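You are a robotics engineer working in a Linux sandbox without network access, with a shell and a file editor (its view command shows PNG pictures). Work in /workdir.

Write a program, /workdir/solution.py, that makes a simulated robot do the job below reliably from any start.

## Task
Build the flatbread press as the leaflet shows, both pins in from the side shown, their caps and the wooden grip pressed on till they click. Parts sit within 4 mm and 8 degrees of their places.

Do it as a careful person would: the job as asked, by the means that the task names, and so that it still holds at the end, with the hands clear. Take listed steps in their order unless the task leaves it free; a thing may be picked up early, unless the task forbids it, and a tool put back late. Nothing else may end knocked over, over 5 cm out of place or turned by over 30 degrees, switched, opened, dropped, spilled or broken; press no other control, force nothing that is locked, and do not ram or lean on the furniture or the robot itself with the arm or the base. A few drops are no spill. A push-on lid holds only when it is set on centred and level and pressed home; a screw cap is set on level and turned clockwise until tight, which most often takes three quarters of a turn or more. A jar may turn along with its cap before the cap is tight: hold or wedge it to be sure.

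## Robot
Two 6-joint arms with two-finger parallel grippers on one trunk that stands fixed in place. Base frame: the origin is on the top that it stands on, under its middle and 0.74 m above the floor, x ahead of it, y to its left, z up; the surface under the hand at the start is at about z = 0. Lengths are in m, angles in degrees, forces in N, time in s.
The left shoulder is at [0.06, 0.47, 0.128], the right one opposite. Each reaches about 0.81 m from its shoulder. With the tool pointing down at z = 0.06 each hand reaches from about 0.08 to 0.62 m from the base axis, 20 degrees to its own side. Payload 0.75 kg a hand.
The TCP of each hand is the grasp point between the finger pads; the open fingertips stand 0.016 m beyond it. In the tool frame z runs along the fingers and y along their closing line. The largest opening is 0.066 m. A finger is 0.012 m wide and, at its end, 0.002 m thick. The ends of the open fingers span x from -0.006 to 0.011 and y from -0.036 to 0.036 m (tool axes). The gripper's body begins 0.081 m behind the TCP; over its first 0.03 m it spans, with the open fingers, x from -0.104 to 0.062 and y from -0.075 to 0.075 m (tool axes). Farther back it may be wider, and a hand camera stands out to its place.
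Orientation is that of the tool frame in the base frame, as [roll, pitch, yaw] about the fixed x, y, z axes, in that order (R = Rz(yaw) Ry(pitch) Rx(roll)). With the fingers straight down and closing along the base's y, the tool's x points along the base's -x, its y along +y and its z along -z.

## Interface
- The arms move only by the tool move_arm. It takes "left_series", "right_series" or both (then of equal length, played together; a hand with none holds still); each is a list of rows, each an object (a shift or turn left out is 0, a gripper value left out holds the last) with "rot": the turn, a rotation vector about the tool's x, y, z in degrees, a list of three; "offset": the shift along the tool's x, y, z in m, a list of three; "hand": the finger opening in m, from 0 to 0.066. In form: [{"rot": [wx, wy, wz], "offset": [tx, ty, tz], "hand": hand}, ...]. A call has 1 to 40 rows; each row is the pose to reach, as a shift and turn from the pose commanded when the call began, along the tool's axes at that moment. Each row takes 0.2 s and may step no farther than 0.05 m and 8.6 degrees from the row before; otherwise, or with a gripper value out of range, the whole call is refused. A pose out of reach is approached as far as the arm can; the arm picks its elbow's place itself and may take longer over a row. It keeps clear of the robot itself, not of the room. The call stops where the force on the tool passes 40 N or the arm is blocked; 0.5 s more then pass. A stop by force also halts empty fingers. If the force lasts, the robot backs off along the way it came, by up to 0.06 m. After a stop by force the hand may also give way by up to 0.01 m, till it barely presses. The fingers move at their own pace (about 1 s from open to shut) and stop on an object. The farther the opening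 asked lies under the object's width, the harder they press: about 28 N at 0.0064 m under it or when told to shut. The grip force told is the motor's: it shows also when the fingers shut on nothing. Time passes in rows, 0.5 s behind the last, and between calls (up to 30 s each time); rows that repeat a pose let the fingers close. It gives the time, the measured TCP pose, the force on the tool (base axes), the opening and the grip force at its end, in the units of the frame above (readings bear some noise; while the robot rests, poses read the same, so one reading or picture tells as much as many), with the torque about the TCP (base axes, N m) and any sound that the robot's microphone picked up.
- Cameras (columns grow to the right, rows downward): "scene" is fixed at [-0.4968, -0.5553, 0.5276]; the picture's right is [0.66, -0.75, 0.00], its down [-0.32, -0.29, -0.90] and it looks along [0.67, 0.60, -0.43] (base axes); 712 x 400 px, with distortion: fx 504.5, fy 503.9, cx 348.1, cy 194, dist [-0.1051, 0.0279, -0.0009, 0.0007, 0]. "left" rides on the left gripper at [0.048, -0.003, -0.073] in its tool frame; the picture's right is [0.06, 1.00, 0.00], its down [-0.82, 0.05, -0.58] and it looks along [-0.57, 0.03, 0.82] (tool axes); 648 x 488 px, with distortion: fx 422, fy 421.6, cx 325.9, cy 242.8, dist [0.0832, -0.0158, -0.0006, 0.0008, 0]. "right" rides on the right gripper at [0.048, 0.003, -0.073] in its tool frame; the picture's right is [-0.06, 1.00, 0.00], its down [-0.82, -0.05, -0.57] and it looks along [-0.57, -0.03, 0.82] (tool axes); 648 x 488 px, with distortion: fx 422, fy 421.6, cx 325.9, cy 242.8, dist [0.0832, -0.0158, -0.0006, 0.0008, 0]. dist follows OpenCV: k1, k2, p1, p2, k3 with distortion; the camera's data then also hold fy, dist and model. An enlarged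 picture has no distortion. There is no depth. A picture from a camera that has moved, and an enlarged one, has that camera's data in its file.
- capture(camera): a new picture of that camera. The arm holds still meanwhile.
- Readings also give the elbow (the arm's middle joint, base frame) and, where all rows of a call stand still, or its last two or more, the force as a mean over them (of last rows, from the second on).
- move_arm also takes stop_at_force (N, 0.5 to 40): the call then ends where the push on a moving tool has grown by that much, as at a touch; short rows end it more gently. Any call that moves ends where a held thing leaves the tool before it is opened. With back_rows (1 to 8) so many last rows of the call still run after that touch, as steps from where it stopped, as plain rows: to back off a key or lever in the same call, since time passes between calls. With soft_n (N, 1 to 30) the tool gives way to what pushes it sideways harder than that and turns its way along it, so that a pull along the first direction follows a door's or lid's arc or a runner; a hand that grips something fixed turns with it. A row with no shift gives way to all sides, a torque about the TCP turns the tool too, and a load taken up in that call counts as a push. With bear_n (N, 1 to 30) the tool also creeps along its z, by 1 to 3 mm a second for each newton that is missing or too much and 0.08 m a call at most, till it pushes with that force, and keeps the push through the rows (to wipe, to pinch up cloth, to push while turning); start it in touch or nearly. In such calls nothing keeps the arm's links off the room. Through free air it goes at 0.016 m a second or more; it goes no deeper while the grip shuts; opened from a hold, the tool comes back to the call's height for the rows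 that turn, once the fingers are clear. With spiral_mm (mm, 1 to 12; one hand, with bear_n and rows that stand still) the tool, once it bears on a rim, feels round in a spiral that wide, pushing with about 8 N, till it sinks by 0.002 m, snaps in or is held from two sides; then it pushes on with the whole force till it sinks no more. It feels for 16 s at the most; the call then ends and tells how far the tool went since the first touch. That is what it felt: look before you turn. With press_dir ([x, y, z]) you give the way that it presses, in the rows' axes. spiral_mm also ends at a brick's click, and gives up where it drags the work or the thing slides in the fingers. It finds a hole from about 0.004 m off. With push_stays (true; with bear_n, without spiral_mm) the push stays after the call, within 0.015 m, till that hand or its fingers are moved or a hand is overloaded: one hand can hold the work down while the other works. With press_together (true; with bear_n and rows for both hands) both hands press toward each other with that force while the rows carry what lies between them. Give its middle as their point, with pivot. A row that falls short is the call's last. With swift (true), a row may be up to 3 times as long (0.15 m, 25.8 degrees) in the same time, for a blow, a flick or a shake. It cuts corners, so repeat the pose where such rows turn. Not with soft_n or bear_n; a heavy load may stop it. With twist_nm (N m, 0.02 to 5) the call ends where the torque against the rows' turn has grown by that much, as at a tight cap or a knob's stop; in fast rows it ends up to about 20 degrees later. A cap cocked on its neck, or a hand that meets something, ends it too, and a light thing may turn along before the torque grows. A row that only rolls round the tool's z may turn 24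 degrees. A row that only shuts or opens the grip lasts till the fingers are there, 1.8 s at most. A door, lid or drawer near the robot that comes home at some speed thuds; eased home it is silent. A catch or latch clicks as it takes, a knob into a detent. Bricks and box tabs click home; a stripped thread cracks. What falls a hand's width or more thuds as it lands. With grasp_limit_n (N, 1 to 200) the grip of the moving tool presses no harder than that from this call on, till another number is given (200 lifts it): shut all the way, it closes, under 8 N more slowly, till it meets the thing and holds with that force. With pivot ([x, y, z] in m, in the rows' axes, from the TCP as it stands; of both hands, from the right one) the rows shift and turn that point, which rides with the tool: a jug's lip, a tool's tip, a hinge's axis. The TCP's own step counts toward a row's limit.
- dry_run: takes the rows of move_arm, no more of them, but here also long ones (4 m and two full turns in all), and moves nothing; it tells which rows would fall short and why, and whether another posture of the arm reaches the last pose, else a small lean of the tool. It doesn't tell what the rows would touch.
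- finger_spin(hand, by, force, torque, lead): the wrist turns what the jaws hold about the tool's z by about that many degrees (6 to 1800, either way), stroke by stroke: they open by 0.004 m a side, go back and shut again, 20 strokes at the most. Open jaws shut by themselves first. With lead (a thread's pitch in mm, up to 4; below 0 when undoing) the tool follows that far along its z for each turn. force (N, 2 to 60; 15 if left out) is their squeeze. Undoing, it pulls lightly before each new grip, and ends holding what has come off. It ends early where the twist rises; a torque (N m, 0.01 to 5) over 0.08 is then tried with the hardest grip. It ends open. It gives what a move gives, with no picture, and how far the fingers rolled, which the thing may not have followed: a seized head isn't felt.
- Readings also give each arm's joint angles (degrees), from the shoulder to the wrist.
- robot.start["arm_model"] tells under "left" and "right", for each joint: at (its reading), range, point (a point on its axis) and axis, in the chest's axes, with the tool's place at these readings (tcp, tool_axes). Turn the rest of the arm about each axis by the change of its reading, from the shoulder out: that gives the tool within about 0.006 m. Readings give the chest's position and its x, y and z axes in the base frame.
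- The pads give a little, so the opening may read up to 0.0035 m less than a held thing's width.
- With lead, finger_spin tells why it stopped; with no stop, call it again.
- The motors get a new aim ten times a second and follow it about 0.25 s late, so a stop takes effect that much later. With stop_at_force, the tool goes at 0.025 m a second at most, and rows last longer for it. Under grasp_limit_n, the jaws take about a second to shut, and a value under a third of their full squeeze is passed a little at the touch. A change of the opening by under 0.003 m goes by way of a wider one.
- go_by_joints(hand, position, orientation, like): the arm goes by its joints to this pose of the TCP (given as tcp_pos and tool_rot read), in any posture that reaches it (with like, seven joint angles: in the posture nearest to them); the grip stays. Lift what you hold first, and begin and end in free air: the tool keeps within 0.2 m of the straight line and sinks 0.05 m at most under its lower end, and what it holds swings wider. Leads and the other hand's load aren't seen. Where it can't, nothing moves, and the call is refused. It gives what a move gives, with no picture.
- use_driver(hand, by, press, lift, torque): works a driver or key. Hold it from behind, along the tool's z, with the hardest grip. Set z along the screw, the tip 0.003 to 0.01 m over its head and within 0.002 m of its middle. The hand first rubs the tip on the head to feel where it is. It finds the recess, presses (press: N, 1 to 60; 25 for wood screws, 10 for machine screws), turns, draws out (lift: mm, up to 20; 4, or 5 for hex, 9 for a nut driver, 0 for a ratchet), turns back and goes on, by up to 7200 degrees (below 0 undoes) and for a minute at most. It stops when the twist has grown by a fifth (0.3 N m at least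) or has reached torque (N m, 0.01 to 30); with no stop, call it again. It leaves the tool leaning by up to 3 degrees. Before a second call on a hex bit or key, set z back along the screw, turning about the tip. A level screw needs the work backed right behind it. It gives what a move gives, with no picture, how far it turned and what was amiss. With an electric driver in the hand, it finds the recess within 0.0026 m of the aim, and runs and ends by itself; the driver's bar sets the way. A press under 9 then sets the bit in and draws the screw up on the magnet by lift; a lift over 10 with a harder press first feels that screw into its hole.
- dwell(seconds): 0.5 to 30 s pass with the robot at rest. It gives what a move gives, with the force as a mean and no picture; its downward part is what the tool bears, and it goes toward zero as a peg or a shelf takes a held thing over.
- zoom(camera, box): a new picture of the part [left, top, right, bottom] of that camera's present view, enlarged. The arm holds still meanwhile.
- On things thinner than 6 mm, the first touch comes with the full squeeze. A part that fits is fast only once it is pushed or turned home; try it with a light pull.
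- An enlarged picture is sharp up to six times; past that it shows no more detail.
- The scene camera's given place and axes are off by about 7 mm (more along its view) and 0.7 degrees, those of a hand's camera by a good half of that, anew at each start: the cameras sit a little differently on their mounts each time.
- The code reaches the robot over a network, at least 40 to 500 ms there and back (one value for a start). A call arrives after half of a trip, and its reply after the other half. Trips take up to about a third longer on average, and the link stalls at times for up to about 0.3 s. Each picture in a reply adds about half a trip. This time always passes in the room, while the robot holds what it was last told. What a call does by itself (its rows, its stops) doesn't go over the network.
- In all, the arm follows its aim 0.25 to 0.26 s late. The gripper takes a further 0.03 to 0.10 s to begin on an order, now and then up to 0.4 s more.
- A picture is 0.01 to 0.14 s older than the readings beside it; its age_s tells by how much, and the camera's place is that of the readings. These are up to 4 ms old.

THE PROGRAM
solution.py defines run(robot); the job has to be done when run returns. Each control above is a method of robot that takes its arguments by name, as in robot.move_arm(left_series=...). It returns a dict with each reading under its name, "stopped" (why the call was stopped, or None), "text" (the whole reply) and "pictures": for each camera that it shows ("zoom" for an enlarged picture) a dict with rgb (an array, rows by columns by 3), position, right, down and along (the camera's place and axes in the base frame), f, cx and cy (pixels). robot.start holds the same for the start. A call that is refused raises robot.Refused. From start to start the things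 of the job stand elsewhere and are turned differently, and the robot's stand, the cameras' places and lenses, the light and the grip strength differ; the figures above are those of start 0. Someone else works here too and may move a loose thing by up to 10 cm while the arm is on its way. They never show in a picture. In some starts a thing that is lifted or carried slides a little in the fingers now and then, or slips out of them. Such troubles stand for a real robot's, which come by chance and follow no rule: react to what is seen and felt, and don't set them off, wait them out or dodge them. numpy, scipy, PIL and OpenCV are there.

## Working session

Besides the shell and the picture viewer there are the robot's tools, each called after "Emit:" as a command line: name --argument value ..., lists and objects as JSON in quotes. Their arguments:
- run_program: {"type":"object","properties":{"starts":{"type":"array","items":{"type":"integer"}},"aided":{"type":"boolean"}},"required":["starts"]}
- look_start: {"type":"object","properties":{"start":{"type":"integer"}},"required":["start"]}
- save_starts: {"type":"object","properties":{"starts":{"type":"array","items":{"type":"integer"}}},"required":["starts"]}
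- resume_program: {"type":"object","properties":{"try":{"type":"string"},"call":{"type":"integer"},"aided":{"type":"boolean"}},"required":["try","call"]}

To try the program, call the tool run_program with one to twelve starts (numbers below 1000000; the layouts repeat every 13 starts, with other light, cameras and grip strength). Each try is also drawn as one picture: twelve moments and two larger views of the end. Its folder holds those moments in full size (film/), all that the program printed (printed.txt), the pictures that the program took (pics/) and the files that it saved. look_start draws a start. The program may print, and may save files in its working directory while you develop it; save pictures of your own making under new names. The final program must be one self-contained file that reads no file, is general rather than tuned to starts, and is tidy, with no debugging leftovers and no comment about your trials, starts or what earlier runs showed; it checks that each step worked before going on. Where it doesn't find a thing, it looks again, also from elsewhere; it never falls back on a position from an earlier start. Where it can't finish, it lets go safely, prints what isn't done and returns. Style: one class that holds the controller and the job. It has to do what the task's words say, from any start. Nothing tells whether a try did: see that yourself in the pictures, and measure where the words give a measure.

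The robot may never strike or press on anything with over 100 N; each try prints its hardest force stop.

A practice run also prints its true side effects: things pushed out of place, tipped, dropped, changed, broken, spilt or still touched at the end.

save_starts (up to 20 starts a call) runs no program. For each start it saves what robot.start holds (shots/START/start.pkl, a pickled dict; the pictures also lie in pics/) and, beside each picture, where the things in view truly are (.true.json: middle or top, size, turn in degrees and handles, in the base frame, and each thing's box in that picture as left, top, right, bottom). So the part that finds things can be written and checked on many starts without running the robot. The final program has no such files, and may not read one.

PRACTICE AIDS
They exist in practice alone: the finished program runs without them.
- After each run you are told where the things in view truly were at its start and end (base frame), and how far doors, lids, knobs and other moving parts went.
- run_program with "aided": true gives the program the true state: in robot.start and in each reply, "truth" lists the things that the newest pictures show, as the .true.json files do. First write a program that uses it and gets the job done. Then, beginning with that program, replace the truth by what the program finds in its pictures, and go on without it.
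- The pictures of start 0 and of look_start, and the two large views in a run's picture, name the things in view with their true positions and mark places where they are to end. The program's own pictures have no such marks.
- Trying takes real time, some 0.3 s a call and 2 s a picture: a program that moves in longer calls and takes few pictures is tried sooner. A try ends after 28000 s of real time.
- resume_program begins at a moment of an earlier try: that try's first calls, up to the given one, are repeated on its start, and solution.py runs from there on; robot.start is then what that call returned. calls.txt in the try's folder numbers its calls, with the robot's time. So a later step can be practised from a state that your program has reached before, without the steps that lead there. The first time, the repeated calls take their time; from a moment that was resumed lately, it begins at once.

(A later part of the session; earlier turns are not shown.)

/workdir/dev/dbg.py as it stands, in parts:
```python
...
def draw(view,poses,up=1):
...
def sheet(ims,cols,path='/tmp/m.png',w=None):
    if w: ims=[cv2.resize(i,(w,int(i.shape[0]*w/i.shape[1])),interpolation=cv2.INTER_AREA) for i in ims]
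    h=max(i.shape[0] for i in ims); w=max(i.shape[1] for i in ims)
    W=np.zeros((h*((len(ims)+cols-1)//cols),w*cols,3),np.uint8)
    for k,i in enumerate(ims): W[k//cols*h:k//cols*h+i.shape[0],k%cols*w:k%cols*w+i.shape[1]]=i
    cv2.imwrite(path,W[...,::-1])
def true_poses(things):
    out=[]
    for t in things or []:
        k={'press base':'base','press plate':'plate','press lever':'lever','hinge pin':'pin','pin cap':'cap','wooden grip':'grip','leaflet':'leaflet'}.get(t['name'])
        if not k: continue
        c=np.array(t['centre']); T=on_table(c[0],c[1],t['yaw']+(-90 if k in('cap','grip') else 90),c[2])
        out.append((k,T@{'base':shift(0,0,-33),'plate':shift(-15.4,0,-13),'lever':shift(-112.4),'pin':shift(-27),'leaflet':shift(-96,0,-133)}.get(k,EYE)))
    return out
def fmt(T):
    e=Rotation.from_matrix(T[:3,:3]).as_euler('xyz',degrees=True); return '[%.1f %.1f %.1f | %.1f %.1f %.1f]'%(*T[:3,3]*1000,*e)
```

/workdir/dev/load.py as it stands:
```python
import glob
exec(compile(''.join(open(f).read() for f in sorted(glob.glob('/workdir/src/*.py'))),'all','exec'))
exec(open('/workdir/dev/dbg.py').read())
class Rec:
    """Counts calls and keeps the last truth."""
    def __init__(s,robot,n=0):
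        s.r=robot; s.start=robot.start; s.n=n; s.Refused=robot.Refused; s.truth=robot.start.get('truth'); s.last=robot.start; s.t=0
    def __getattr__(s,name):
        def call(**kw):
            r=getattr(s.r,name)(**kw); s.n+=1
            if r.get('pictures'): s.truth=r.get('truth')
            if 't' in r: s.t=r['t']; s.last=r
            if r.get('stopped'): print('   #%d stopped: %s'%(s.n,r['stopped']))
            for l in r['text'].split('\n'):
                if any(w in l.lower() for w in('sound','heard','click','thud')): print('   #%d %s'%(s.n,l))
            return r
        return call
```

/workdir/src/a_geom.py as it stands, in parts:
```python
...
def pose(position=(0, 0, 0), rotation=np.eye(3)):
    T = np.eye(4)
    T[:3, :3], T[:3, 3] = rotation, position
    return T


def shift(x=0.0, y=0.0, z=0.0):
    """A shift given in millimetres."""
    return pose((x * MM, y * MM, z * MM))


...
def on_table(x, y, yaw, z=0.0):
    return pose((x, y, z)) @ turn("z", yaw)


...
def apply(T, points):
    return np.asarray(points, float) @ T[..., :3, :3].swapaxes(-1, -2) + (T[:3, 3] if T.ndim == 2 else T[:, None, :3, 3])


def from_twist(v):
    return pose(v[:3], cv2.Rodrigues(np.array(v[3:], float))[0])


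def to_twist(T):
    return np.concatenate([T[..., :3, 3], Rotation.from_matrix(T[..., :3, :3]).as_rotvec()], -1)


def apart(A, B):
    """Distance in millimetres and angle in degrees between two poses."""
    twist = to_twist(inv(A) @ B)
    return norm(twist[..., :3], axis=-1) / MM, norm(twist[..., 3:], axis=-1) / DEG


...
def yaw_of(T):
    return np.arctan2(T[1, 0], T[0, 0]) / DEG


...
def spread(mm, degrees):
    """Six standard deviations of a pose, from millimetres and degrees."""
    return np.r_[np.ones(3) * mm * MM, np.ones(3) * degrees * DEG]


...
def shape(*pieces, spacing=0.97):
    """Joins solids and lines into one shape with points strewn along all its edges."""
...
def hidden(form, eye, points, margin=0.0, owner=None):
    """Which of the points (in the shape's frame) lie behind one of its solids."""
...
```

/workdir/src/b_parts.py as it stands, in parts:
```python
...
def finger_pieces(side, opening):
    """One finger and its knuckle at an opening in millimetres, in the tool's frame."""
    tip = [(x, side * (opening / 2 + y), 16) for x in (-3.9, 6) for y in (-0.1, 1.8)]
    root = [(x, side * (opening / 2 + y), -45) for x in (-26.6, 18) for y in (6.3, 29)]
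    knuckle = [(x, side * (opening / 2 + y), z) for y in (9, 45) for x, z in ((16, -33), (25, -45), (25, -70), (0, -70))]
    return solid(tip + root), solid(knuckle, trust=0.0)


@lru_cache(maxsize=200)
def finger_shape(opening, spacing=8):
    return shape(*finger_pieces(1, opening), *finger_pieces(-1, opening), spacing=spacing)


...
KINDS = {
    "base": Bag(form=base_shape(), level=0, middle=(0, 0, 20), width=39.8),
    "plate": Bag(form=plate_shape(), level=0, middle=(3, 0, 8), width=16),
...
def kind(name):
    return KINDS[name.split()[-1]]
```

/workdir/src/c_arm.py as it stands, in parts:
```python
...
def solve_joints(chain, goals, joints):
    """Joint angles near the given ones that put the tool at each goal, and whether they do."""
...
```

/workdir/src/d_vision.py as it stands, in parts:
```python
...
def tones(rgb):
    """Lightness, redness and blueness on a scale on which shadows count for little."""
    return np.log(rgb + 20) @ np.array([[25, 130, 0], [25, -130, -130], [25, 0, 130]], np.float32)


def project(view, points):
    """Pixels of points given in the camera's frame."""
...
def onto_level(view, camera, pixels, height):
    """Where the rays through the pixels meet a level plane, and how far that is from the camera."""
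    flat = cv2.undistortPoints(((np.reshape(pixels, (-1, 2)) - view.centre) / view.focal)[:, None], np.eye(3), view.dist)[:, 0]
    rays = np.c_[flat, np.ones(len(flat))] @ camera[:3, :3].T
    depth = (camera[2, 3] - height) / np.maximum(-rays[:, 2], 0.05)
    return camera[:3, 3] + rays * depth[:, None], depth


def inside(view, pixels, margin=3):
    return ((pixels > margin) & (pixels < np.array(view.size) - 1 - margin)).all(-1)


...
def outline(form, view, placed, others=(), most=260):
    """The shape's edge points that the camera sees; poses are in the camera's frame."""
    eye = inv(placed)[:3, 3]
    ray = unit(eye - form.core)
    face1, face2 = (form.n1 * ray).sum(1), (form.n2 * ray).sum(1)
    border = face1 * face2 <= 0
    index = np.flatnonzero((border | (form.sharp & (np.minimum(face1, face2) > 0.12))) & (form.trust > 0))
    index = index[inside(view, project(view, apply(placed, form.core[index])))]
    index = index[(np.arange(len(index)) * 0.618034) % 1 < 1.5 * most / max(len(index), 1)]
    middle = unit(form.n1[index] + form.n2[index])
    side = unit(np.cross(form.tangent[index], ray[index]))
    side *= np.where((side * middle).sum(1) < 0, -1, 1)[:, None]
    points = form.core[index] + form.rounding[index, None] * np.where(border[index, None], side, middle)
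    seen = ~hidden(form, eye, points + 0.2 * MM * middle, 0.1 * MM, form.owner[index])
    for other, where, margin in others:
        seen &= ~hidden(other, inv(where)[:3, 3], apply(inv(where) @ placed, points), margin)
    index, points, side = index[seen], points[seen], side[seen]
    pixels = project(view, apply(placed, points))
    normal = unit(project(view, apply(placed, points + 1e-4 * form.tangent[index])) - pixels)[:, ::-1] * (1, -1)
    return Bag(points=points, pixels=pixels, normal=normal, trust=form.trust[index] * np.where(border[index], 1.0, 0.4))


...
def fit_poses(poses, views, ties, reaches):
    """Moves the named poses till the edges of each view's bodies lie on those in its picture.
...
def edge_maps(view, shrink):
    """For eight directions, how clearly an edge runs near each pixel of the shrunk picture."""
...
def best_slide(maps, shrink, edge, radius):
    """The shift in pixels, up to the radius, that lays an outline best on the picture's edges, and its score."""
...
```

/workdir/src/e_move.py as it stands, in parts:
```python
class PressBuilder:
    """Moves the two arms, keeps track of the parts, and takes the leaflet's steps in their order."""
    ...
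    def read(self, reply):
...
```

View /tmp/m.png

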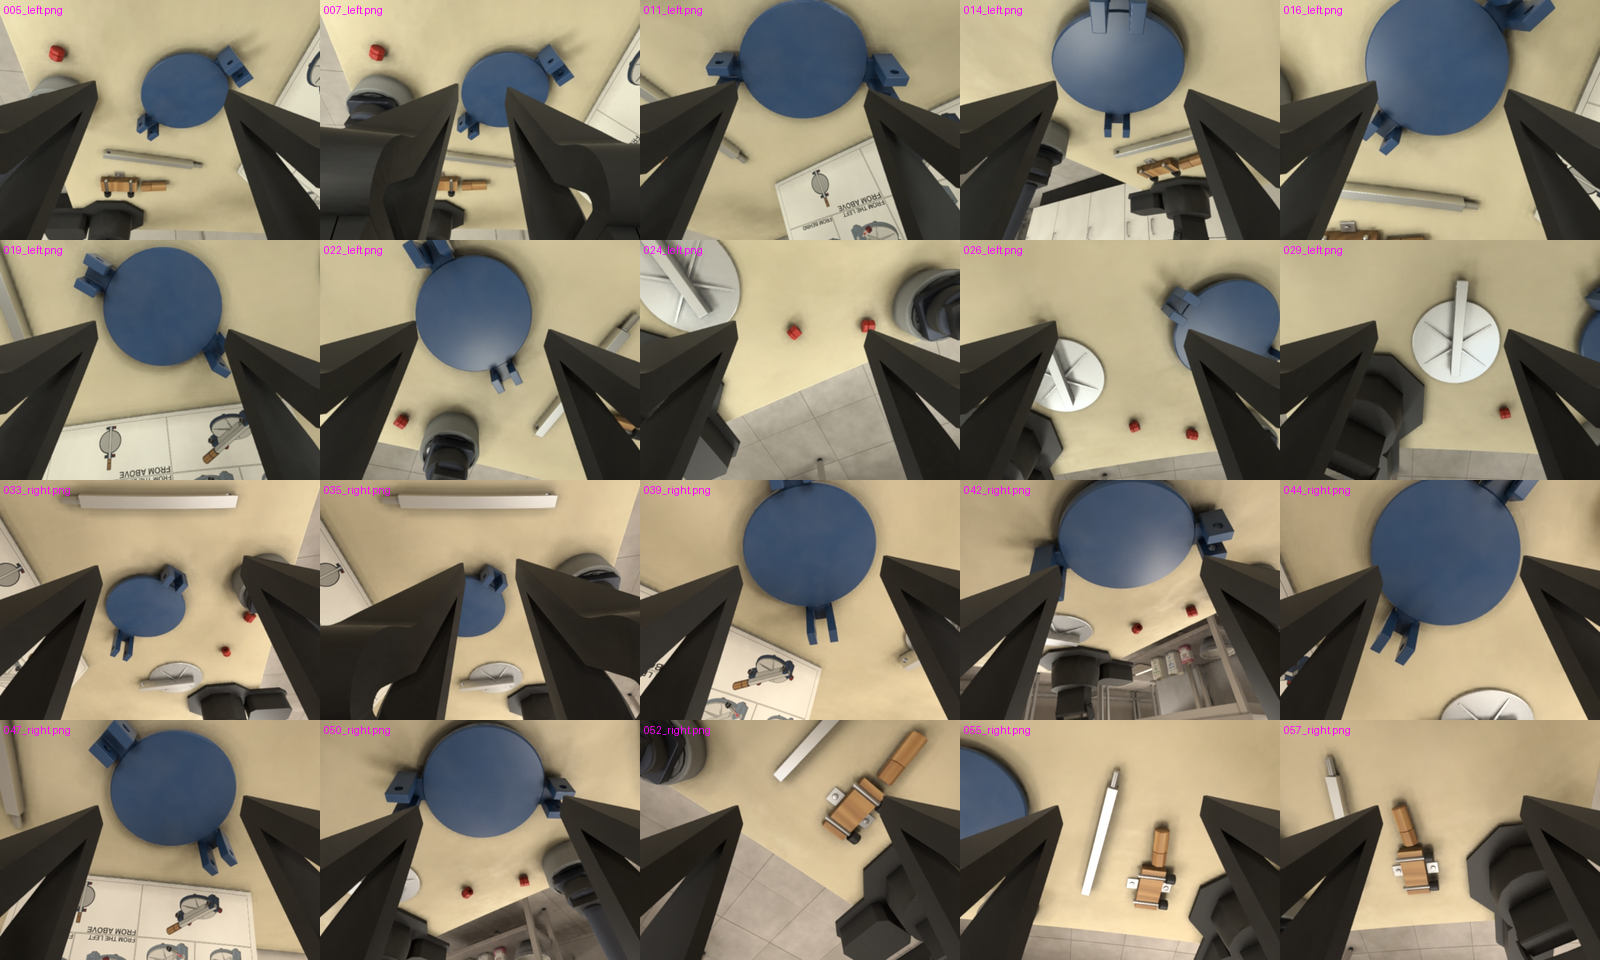

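```bash
cd /workdir
python3 - <<'E'
s=open('src/d_vision.py').read()
s=s.replace("""    index = index[inside(view, project(view, apply(placed, form.core[index])))]
""","""    shown = inside(view, project(view, apply(placed, form.core[index])))
    index = index[shown]
""")
s=s.replace("""    for other, where, margin in others:
        seen &=""","""    facing = seen.sum()
    for other, where, margin in others:
        seen &=""")
s=s.replace("""trust=form.trust[index] * np.where(border[index], 1.0, 0.4))""","""trust=form.trust[index] * np.where(border[index], 1.0, 0.4),
               share=shown.sum() / max(len(shown), 1) * len(index) / max(facing, 1))""")
s+='''

def free_pixels(view):
    """The picture's pixels that the hand's own fingers leave free."""
    rows, columns = np.mgrid[2:view.size[1]:4, 2:view.size[0]:4]
    rays = np.c_[(np.c_[columns.ravel(), rows.ravel()] - view.centre) / view.focal, np.ones(rows.size)]
    covered = hidden(finger_shape(round(view.width)), view.mount[:3, 3], apply(view.mount, rays), 2 * MM)
    return cv2.resize(covered.reshape(rows.shape).astype(np.uint8), view.size) == 0


def against_table(view):
    """The picture's tones less those of the table, which is the yellowest wide surface in it."""
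    shade = tones(view.image)
    free = shade[free_pixels(view)][::7]
    return shade - np.median(free[np.abs(free[:, 2] - np.percentile(free[:, 2], 25)) < 3], 0)


def patches(view, camera, part):
    """Where on the table the patches lie that have a part's colour and about its size, largest first."""
    shade = against_table(view)
    mask = ((shade > part.colour[0]) & (shade < part.colour[1])).all(2) & free_pixels(view)
    _, _, stats, centres = cv2.connectedComponentsWithStats(cv2.morphologyEx(mask.astype(np.uint8), cv2.MORPH_OPEN, np.ones((4, 4))))
    if len(stats) == 1:
        return []
    spots, depth = onto_level(view, camera, centres[1:], (part.level + part.middle[2]) * MM)
    area = stats[1:, cv2.CC_STAT_AREA] * (depth / view.focal[0] / MM) ** 2
    return [spots[k] for k in np.argsort(-area) if part.area[0] < area[k] < part.area[1] and depth[k] < 0.55][:5]
'''
open('src/d_vision.py','w').write(s)
s=open('src/b_parts.py').read()
s=s.replace('''@lru_cache(maxsize=200)
def finger_shape(opening, spacing=8):
    return shape(*finger_pieces(1, opening), *finger_pieces(-1, opening), spacing=spacing)
''','''@lru_cache(maxsize=None)
def finger_shape(opening):
    return shape(*finger_pieces(1, opening), *finger_pieces(-1, opening), spacing=8)


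def fingertip_shape(opening):
    """The fingers with only the outline of their ends to be looked for in pictures."""
    form = shape(*finger_pieces(1, opening), *finger_pieces(-1, opening))
    form.trust, form.sharp = form.trust * (form.core[:, 2] > -30 * MM), np.zeros_like(form.sharp)
    return form
''')
s=s.replace('middle=(0, 0, 20), width=39.8)','middle=(0, 0, 20), width=39.8, colour=((-150, -150, 70), (40, 10, 300)), area=(7000, 45000))')
open('src/b_parts.py','w').write(s)
E
cat > src/f_look.py <<'E'

    def camera(self, view):
        return self.tool(view.arm, view.joints) @ view.mount

    def screens(self, view):
        """What the hand that took a view hides of it."""
        return [(view.rig, finger_shape(round(view.width)), 1.5 * MM)]

    def hunt(self, view, name, guesses, radius, loose=spread(2, 1)):
        """Slides a part's outline over the picture from each guessed pose, by up to a radius in mm, and fits the best."""
        part, camera = kind(name), self.camera(view)
        tool, middle = camera @ inv(view.mount), np.array(part.middle) * MM
        scale = view.focal[0] * MM / max(apply(inv(camera) @ guesses[0], middle)[2], 0.05)
        shrink = max(1, scale * np.clip(norm(np.ptp(part.form.skin, axis=0)) / MM / 80, 0.7, 2.5))
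        maps, scored = edge_maps(view, shrink), []
        for guess in guesses:
            edge = outline(part.form, view, inv(camera) @ guess, [(finger_shape(round(view.width)), inv(view.mount), 1.5 * MM)], 100)
            if edge.share > 0.3:
                slide, score = best_slide(maps, shrink, edge, radius * scale)
                centre = apply(guess, middle)
                moved = onto_level(view, camera, project(view, apply(inv(camera), centre)) + slide, centre[2])[0][0]
                scored.append((score * edge.share ** 0.3, pose(moved - centre) @ guess))
        starts = []
        for _, guess in sorted(scored, key=lambda entry: -entry[0]):
            if len(starts) < 4 and all(apart(guess, other)[1] > (9 if len(starts) != 2 else 90) for other in starts):
                starts.append(guess)
        view.bodies, best = [(name, part.form, None)] + self.screens(view), None
        for guess in starts:
            fit = fit_poses({view.rig: tool, name: guess}, [view],
                            [(view.rig, None, tool, loose), (name, None, guess, LYING)], np.array([3, 2, 1.2, 0.7]) * shrink / scale)
            seen = inv(fit.poses[view.rig]) @ fit.poses[name]
            if best is None or fit.match[name] > best.match:
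                share = outline(part.form, view, inv(view.mount) @ seen, [(finger_shape(round(view.width)), inv(view.mount), MM)]).share
                best = Bag(match=fit.match[name], share=share, seen=seen, place=tool @ seen)
        return best

    def spot(self, view, name, loose=spread(2, 1)):
        """All the places at which a view shows a part of this kind, wherever they are."""
        part, finds = kind(name), []
        size = norm(np.ptp(part.form.skin, axis=0)) / MM
        for x, y, _ in patches(view, self.camera(view), part):
            guesses = [on_table(x, y, yaw, part.level * MM) @ shift(-part.middle[0]) for yaw in range(0, 360, 4 if size > 100 else 10)]
            finds.append(self.hunt(view, name, guesses, 6 + size / 6, loose))
        return sorted((find for find in finds if find and find.match > 0.7 and find.share > 0.6), key=lambda find: -find.match)

    def gauge_camera(self, arm, views):
        """Finds how the camera sits on the hand, from the fingers' outlines at several openings."""
        for view in views:
            view.bodies = [("fingers", fingertip_shape(view.width), None)]
        ties = [(arm.hand, None, EYE, spread(0.01, 0.01)), ("fingers", None, EYE, spread(5, 0.25))]
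        fit = max((fit_poses({arm.hand: EYE, "fingers": shift(-0.7 * depth, 0, depth)}, views, ties, (8, 5, 3, 2, 1))
                   for depth in (0, -6, 6)), key=lambda fit: fit.match["fingers"])
        arm.mount = inv(fit.poses["fingers"]) @ arm.mount
        return fit.match["fingers"]

    def gauge_joints(self, sights):
        """Finds the errors of the joints' readings from sights (view, base as seen from the hand); gives the worst miss."""
        told = {arm.hand: from_twist(to_twist(np.array(arm.told_mounts)).mean(0)) for arm in self.arms}
        for view, _ in sights:
            view.joints = solve_joints(view.arm.chain, view.told @ inv(told[view.rig]), view.joints)[0]

        def misses(x):
            for arm, mine in zip(self.arms, x[:24].reshape(2, 12)):
                arm.offsets, arm.fix = mine[:6], from_twist(mine[6:])
            self.places["base"] = base = on_table(x[24], x[25], x[26] / DEG)
            errors = [to_twist(inv(base) @ self.tool(view.arm, view.joints) @ seen) / spread(0.8, 0.3) for view, seen in sights]
            return np.r_[np.ravel(errors), x[:24] / np.tile(np.r_[np.ones(6) * 3 * DEG, spread(1.5, 0.6)], 2)]

        base = self.places["base"]
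        x = least_squares(misses, np.r_[np.zeros(24), base[:2, 3], yaw_of(base) * DEG], loss="soft_l1", f_scale=2, x_scale=0.01).x
        return np.abs(misses(x)[:-24]).reshape(-1, 6).max(1)
E
cat >> src/b_parts.py <<'E'


LYING = np.array([30 * MM, 30 * MM, 0.3 * MM, 0.3 * DEG, 0.3 * DEG, 20 * DEG])    # spread of a part that lies flat
E
cat > dev/offline.py <<'E'
exec(open('/workdir/dev/load.py').read())
class Fake:
    def __init__(s,st): s.start=st
def load(run):
    st,log,mounts=pickle.load(open(run+'/log.pkl','rb')); b=PressBuilder(Fake(st)); truth={}
    for a,m in zip(b.arms,mounts): a.told_mounts=m
    for tag,v,t in log:
        v.image=v.image.astype(np.float32); v.arm=b.arms[v.rig=='right']; v.tag=tag
        for k,T in true_poses(t): truth[k,tuple((T[:2,3]*50).round())]=T
    return b,[v for _,v,_ in log],[(k[0],T) for k,T in truth.items()]
RUNS=['runs/008_start0']+sorted(glob.glob('runs/009_*'))
E
cat > /tmp/t.py <<'E'
exec(open('/workdir/dev/offline.py').read())
for run in RUNS:
    b,views,truth=load(run); t0=time.time(); sights=[]; txt=''
    for a in b.arms:
        m0=a.mount; m=b.gauge_camera(a,[v for v in views if v.arm is a and v.tag in('mid','narrow')]); txt+=' %s %.2f'%(fmt(a.mount@inv(m0)),m)
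        for v in views:
            if v.arm is a: v.mount=a.mount
    print(run,txt); ms=[]
    for v in views:
        if v.tag in('mid','base'):
            f=b.spot(v,'base',spread(10,4)); ms.append(round(f[0].match,2) if f else 0)
            if f: sights.append((v,f[0].seen)); b.places['base']=f[0].place
    w=b.gauge_joints(sights); T=[T for k,T in truth if k=='base'][0]
    print('  ',np.array(ms),w.round(1),fmt(inv(T)@b.places['base']),round(time.time()-t0,1))
    print('  ',*[(a.offsets/DEG).round(1) for a in b.arms],*[fmt(a.fix) for a in b.arms])
    pickle.dump([(a.mount,a.offsets,a.fix) for a in b.arms],open(run+'/cal.pkl','wb'))
E
python3 /tmp/t.py
```

```text
runs/008_start0  [4.2 -0.2 -5.9 | -0.0 0.1 -0.5] 1.00 [-0.4 -4.4 1.4 | -0.0 0.1 0.5] 0.99Traceback (most recent call last):
  File "/tmp/t.py", line 13, in <module>
    w=b.gauge_joints(sights); T=[T for k,T in truth if k=='base'][0]
  File "all", line 858, in gauge_joints
KeyError: 'base'
```

```bash
cd /workdir; cat > /tmp/t2.py <<'E'
exec(open('/workdir/dev/offline.py').read())
b,views,truth=load(RUNS[0]); ims=[]
for v in views[:4]:
    d=against_table(v); print(d[150,330],d[20,20],free_pixels(v).mean(),patches(v,b.camera(v),kind('base')))
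    ims.append((v.image*(0.4+0.6*free_pixels(v))[...,None]).astype(np.uint8)+(~free_pixels(v))[...,None].astype(np.uint8)*np.uint8([60,0,0]))
sheet(ims,2)
E
python3 /tmp/t2.py
```

```text
[-47.137 -33.752  56.47 ] [10.607 -1.46   2.043] 0.6950516089860352 []
[-47.685 -35.508  55.358] [10.908 -1.592  2.381] 0.5387921220400729 []
[-47.201 -39.512  57.876] [0.539 0.086 0.236] 0.6950516089860352 []
[-38.144 -27.569  47.888] [1.735 0.172 0.47 ] 0.6950516089860352 []
```

View /tmp/m.png

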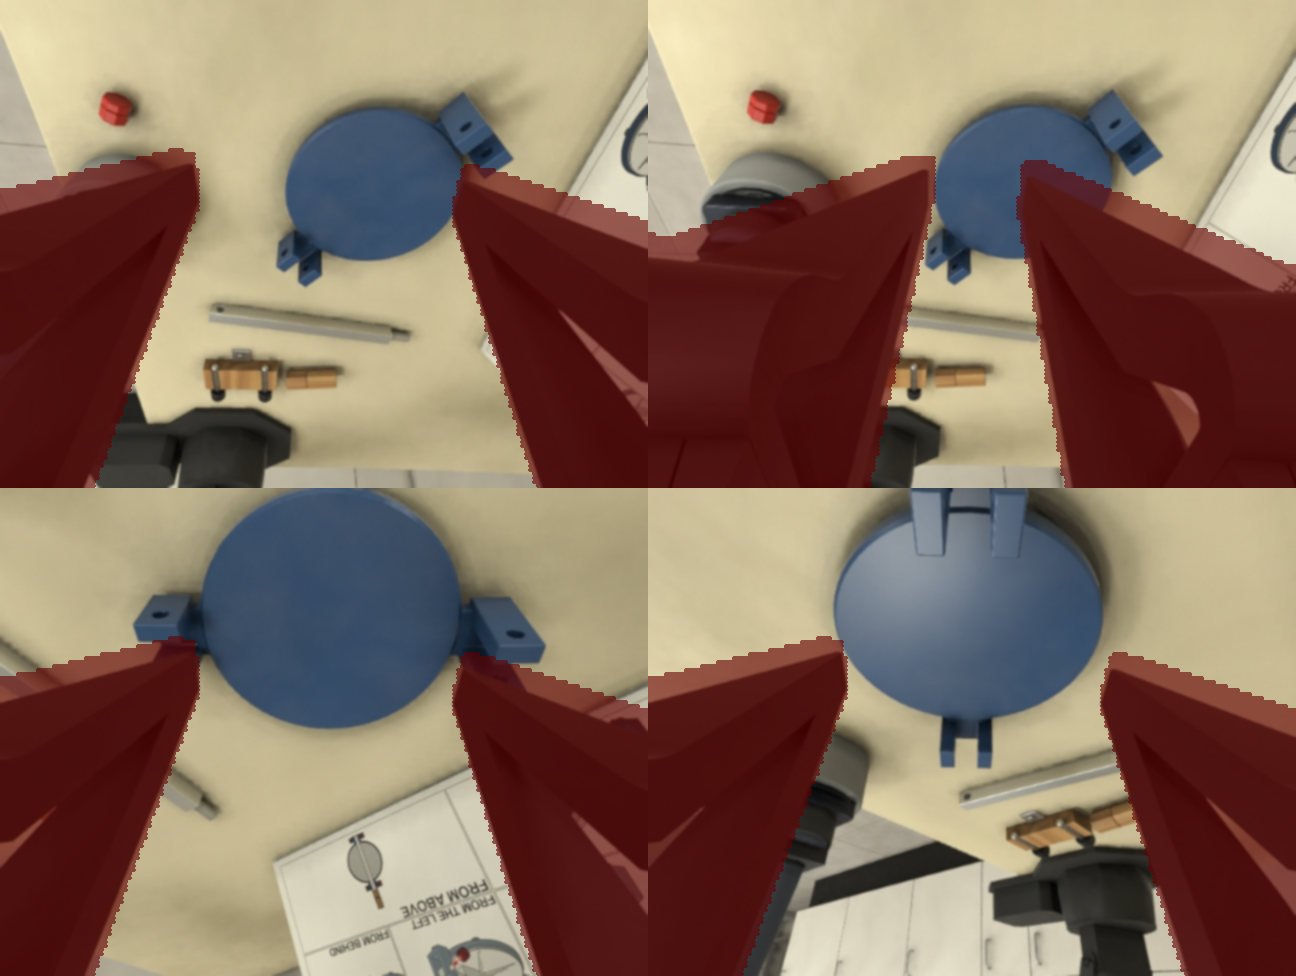

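```bash
cd /workdir; sed -i 's/colour=((-150, -150, 70), (40, 10, 300))/colour=((-150, -150, 34), (20, -8, 300))/' src/b_parts.py; python3 /tmp/t.py
```

```text
runs/008_start0  [4.2 -0.2 -5.9 | -0.0 0.1 -0.5] 1.00 [-0.4 -4.4 1.4 | -0.0 0.1 0.5] 0.99
   [0.85 0.   0.91 0.85 0.86 0.84 0.84 0.84 0.   0.86 0.84 0.  ] [0.9 0.5 0.8 0.4 0.6 1.5 0.7 1.  0.3] [-4.2 3.6 -0.0 | 0.0 0.0 -0.7] 4.4
   [-0.1  0.3 -0.4 -1.  -0.6  0.6] [-0.9 -0.   0.1  0.7  0.5  3.2] [2.5 0.1 -0.4 | -0.1 0.0 -0.0] [2.2 -0.4 -0.7 | -0.1 0.0 0.1]
runs/009_start14  [-7.0 4.6 0.7 | 0.0 0.1 -0.1] 0.56 [-0.7 -0.7 7.3 | -0.1 -0.0 0.2] 0.98
   [0.76 0.75 0.73 0.91 0.82 0.89 0.   0.85 0.   0.   0.   0.95] [  4.6 598.5   4.    0.9   1.9   2.5   0.5   0.4] [2.7 1.1 0.0 | 0.0 0.0 2.1] 4.4
   [-1.3 -0.4 -0.1 -0.9  3.1  1.8] [ 1.3 -0.5  0.9 -0.4 -4.   1.8] [0.1 -0.7 -1.7 | -0.1 0.4 -0.1] [1.8 -0.6 -0.2 | -0.2 0.1 0.1]
runs/009_start15  [-4.2 2.2 10.0 | -0.1 0.0 -0.1] 0.99 [-1.5 -1.1 3.3 | -0.0 0.2 0.6] 1.00
   [0.86 0.   0.   0.   0.91 0.82 0.91 0.   0.92 0.88 0.9  0.86] [1.  0.7 1.2 0.8 0.6 0.5 0.3 0.5] [-8.1 1.8 -0.0 | 0.0 0.0 -0.8] 4.4
   [-1.2  0.4 -0.7  3.4 -0.8 -1.8] [ 0.1  0.1 -0.1 -2.8 -0.8 -0.4] [3.1 0.7 -0.4 | 0.1 -0.0 0.1] [1.5 -0.4 0.0 | -0.1 0.1 -0.0]
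runs/009_start16  [-3.9 -1.1 -0.5 | 0.2 -0.0 -0.0] 0.97 [-0.1 -0.4 1.1 | -0.0 -0.2 0.2] 0.97
   [0.84 0.   0.   0.87 0.81 0.76 0.85 0.87 0.   0.89 0.84 0.94] [1.9 1.  0.6 1.2 0.7 0.7 0.5 0.4 1.5] [-0.5 -2.4 0.0 | 0.0 0.0 0.3] 4.5
   [-0.3 -0.  -0.3  1.7 -0.6 -0.2] [-1.2 -0.3  0.3  1.9  1.8 -0.1] [2.9 -0.5 -0.5 | 0.1 -0.1 0.0] [3.2 -0.1 0.1 | 0.0 -0.2 -0.0]
runs/009_start17  [-1.0 -1.8 -2.7 | -0.1 -0.1 -0.0] 1.00 [-3.7 0.5 -2.4 | 0.0 -0.0 -0.0] 0.99
   [0.86 0.   0.   0.92 0.84 0.86 0.8  0.87 0.   0.   0.   0.88] [0.5 0.9 0.7 0.3 0.2 0.6 0.5] [3.1 -5.5 0.0 | 0.0 0.0 0.7] 4.4
   [ 0.3  0.1  0.1 -2.  -1.4 -0.4] [ 0.6  0.6 -0.3 -1.6 -1.8 -0.1] [2.8 -0.4 0.3 | 0.0 -0.1 0.0] [1.7 0.0 -0.2 | 0.0 -0.1 -0.0]
runs/009_start18  [1.8 -0.6 -2.7 | 0.4 0.2 -0.4] 0.99 [2.6 -1.1 -10.6 | -0.0 0.1 -0.0] 0.98
   [0.84 0.88 0.89 0.89 0.85 0.85 0.78 0.84 0.   0.   0.82 0.  ] [0.7 0.6 1.2 0.6 2.4 0.7 0.7 0.5 0.5] [-8.1 0.1 0.0 | 0.0 0.0 -0.8] 4.4
   [-0.3  0.6 -0.5 -1.  -0.6 -1.3] [-1.3  0.4 -0.7  1.4  1.1  0.2] [2.9 0.6 -0.1 | -0.1 -0.1 0.1] [2.8 -0.4 -0.3 | -0.0 -0.0 0.0]
runs/009_start19  [-0.3 -0.2 -5.3 | -0.1 0.1 -0.4] 1.00 [-0.8 3.8 -3.5 | -0.2 0.2 0.4] 1.00
   [0.   0.72 0.85 0.   0.   0.84 0.81 0.91 0.   0.85 0.76 0.89] [1.6 1.1 1.  1.9 1.5 1.5 2.6 1.1] [-0.0 -5.5 0.0 | 0.0 0.0 0.8] 4.3
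   [ 0.1 -0.8  1.2 -1.3  0.1  5.6] [ 1.4  0.4  0.  -3.3 -0.6 -0.3] [0.3 -0.0 -0.2 | 0.4 0.3 -0.2] [0.2 1.7 -0.5 | 0.2 0.3 -0.0]
runs/009_start20  [-4.3 0.7 -3.1 | -0.1 0.1 0.2] 0.99 [-1.3 1.7 2.3 | -0.2 0.3 -0.3] 1.00
   [0.87 0.88 0.   0.87 0.83 0.87 0.   0.   0.   0.89 0.   0.  ] [0.7 0.5 1.5 0.3 0.4 0.1] [-1.0 8.4 -0.0 | 0.0 0.0 -0.2] 4.5
   [ 0.5 -0.  -0.3  0.1  1.8 -1.9] [ 1.6 -0.8  1.4 -4.5  0.6 -2.4] [2.0 0.2 0.1 | 0.2 0.1 0.1] [0.1 0.0 0.0 | 0.1 -0.0 -0.1]
runs/009_start21  [2.2 -4.8 -2.0 | -0.1 -0.0 -0.0] 0.98 [-2.7 2.5 2.0 | -0.4 -0.4 -0.2] 0.98
   [0.85 0.92 0.   0.92 0.82 0.84 0.89 0.84 0.   0.84 0.89 0.77] [1.6 0.9 1.  1.9 1.3 1.2 1.2 1.1 0.8 0.5] [-0.7 2.5 0.0 | 0.0 0.0 0.4] 5.1
   [-1.5  0.  -0.5  3.3  0.7 -0.4] [-0.1  0.5 -0.4 -1.9  1.2 -1.4] [3.3 -0.2 -0.5 | 0.0 -0.2 0.0] [2.2 -0.1 -0.5 | -0.1 -0.1 -0.1]
runs/009_start22  [-4.7 -2.3 2.6 | -0.5 -0.2 0.1] 0.98 [-1.5 -0.2 2.0 | 0.5 0.1 0.0] 0.99
   [0.87 0.89 0.95 0.87 0.   0.84 0.84 0.85 0.   0.   0.84 0.  ] [0.7 1.2 0.8 1.2 1.4 0.6 0.4 0.2] [-0.8 0.1 0.0 | 0.0 0.0 0.1] 4.6
   [ 0.3  0.1 -0.2 -0.4  0.3 -0.5] [ 0.4  0.4 -0.5 -2.5  1.6  0.7] [2.5 -0.1 0.2 | -0.1 0.1 0.0] [2.3 0.6 -0.2 | -0.2 -0.1 0.0]
runs/009_start23  [-2.9 0.0 -1.0 | -0.2 0.1 0.3] 0.98 [-6.4 2.5 0.8 | 0.4 0.0 -0.0] 0.98
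   [0.83 0.93 0.93 0.88 0.86 0.85 0.87 0.9  0.   0.83 0.84 0.82] [1.1 0.9 0.9 0.8 0.5 0.6 1.3 1.  0.8 2.8 0.7] [0.4 -0.9 0.0 | 0.0 0.0 0.3] 4.7
   [ 0.1  0.4 -0.3 -1.9  1.3 -0.9] [-0.1  0.8 -0.6 -0.5  1.2 -2.6] [1.6 -0.1 -0.0 | 0.0 0.2 0.0] [2.6 0.0 -0.6 | -0.1 -0.1 -0.1]
runs/009_start24  [0.8 -2.9 -7.3 | 0.0 0.0 -0.3] 0.99 [-4.8 -1.4 -2.9 | -0.3 -0.5 0.3] 0.99
   [0.84 0.94 0.91 0.91 0.84 0.   0.84 0.   0.   0.   0.   0.83] [0.6 0.5 0.5 0.9 0.5 0.8 0.7] [-0.3 -6.3 0.0 | 0.0 0.0 0.4] 4.5
   [-2.1 -0.2 -0.1  3.9  0.4 -1. ] [ 0.2  0.3 -0.9 -1.  -1.4  1.3] [1.8 0.3 -0.4 | 0.1 0.2 0.0] [1.2 -1.1 -0.1 | 0.3 -0.1 0.1]
runs/009_start25  [-1.8 3.0 -6.8 | 0.2 -0.2 -0.2] 0.98 [-7.5 -3.9 2.8 | -0.5 -0.3 0.4] 0.99
   [0.85 0.9  0.   0.91 0.87 0.87 0.84 0.   0.   0.   0.88 0.87] [0.8 0.3 0.7 0.9 0.7 1.  0.5 1.1] [-0.3 1.8 0.0 | 0.0 0.0 0.8] 4.3
   [-0.7 -0.5  0.3  0.2  1.4  2.8] [ 0.  -0.2 -0.4  0.6 -0.  -0.2] [1.1 0.0 0.3 | 0.1 0.1 -0.1] [2.8 -0.3 -0.2 | -0.1 0.0 -0.0]
```

```bash
cd /workdir; cat > /tmp/t2.py <<'E'
exec(open('/workdir/dev/offline.py').read())
ims=[]
for run in RUNS[:6]:
    b,views,truth=load(run)
    for a,(m,o,f) in zip(b.arms,pickle.load(open(run+'/cal.pkl','rb'))): a.mount=m
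    for v in views:
        v.mount=v.arm.mount
        if v.tag in('mid','base'):
            P=patches(v,b.camera(v),kind('base'))
            f=b.hunt(v,'base',[on_table(*P[0][:2],y) for y in range(0,360,4)],50,spread(10,4)) if P else None
            if f is None or f.match<.77 or f.share<.6:
                im=draw(v,{v.rig:EYE,'base':f.seen}) if f else v.image.astype(np.uint8)
                cv2.putText(im,'%s %s'%(run[-2:],f and (round(f.match,2),round(f.share,2))),(5,470),0,0.7,(255,255,0),2); ims.append(im)
sheet(ims[:20],5,w=330)
E
python3 /tmp/t2.py
```

```text
(no output)
```

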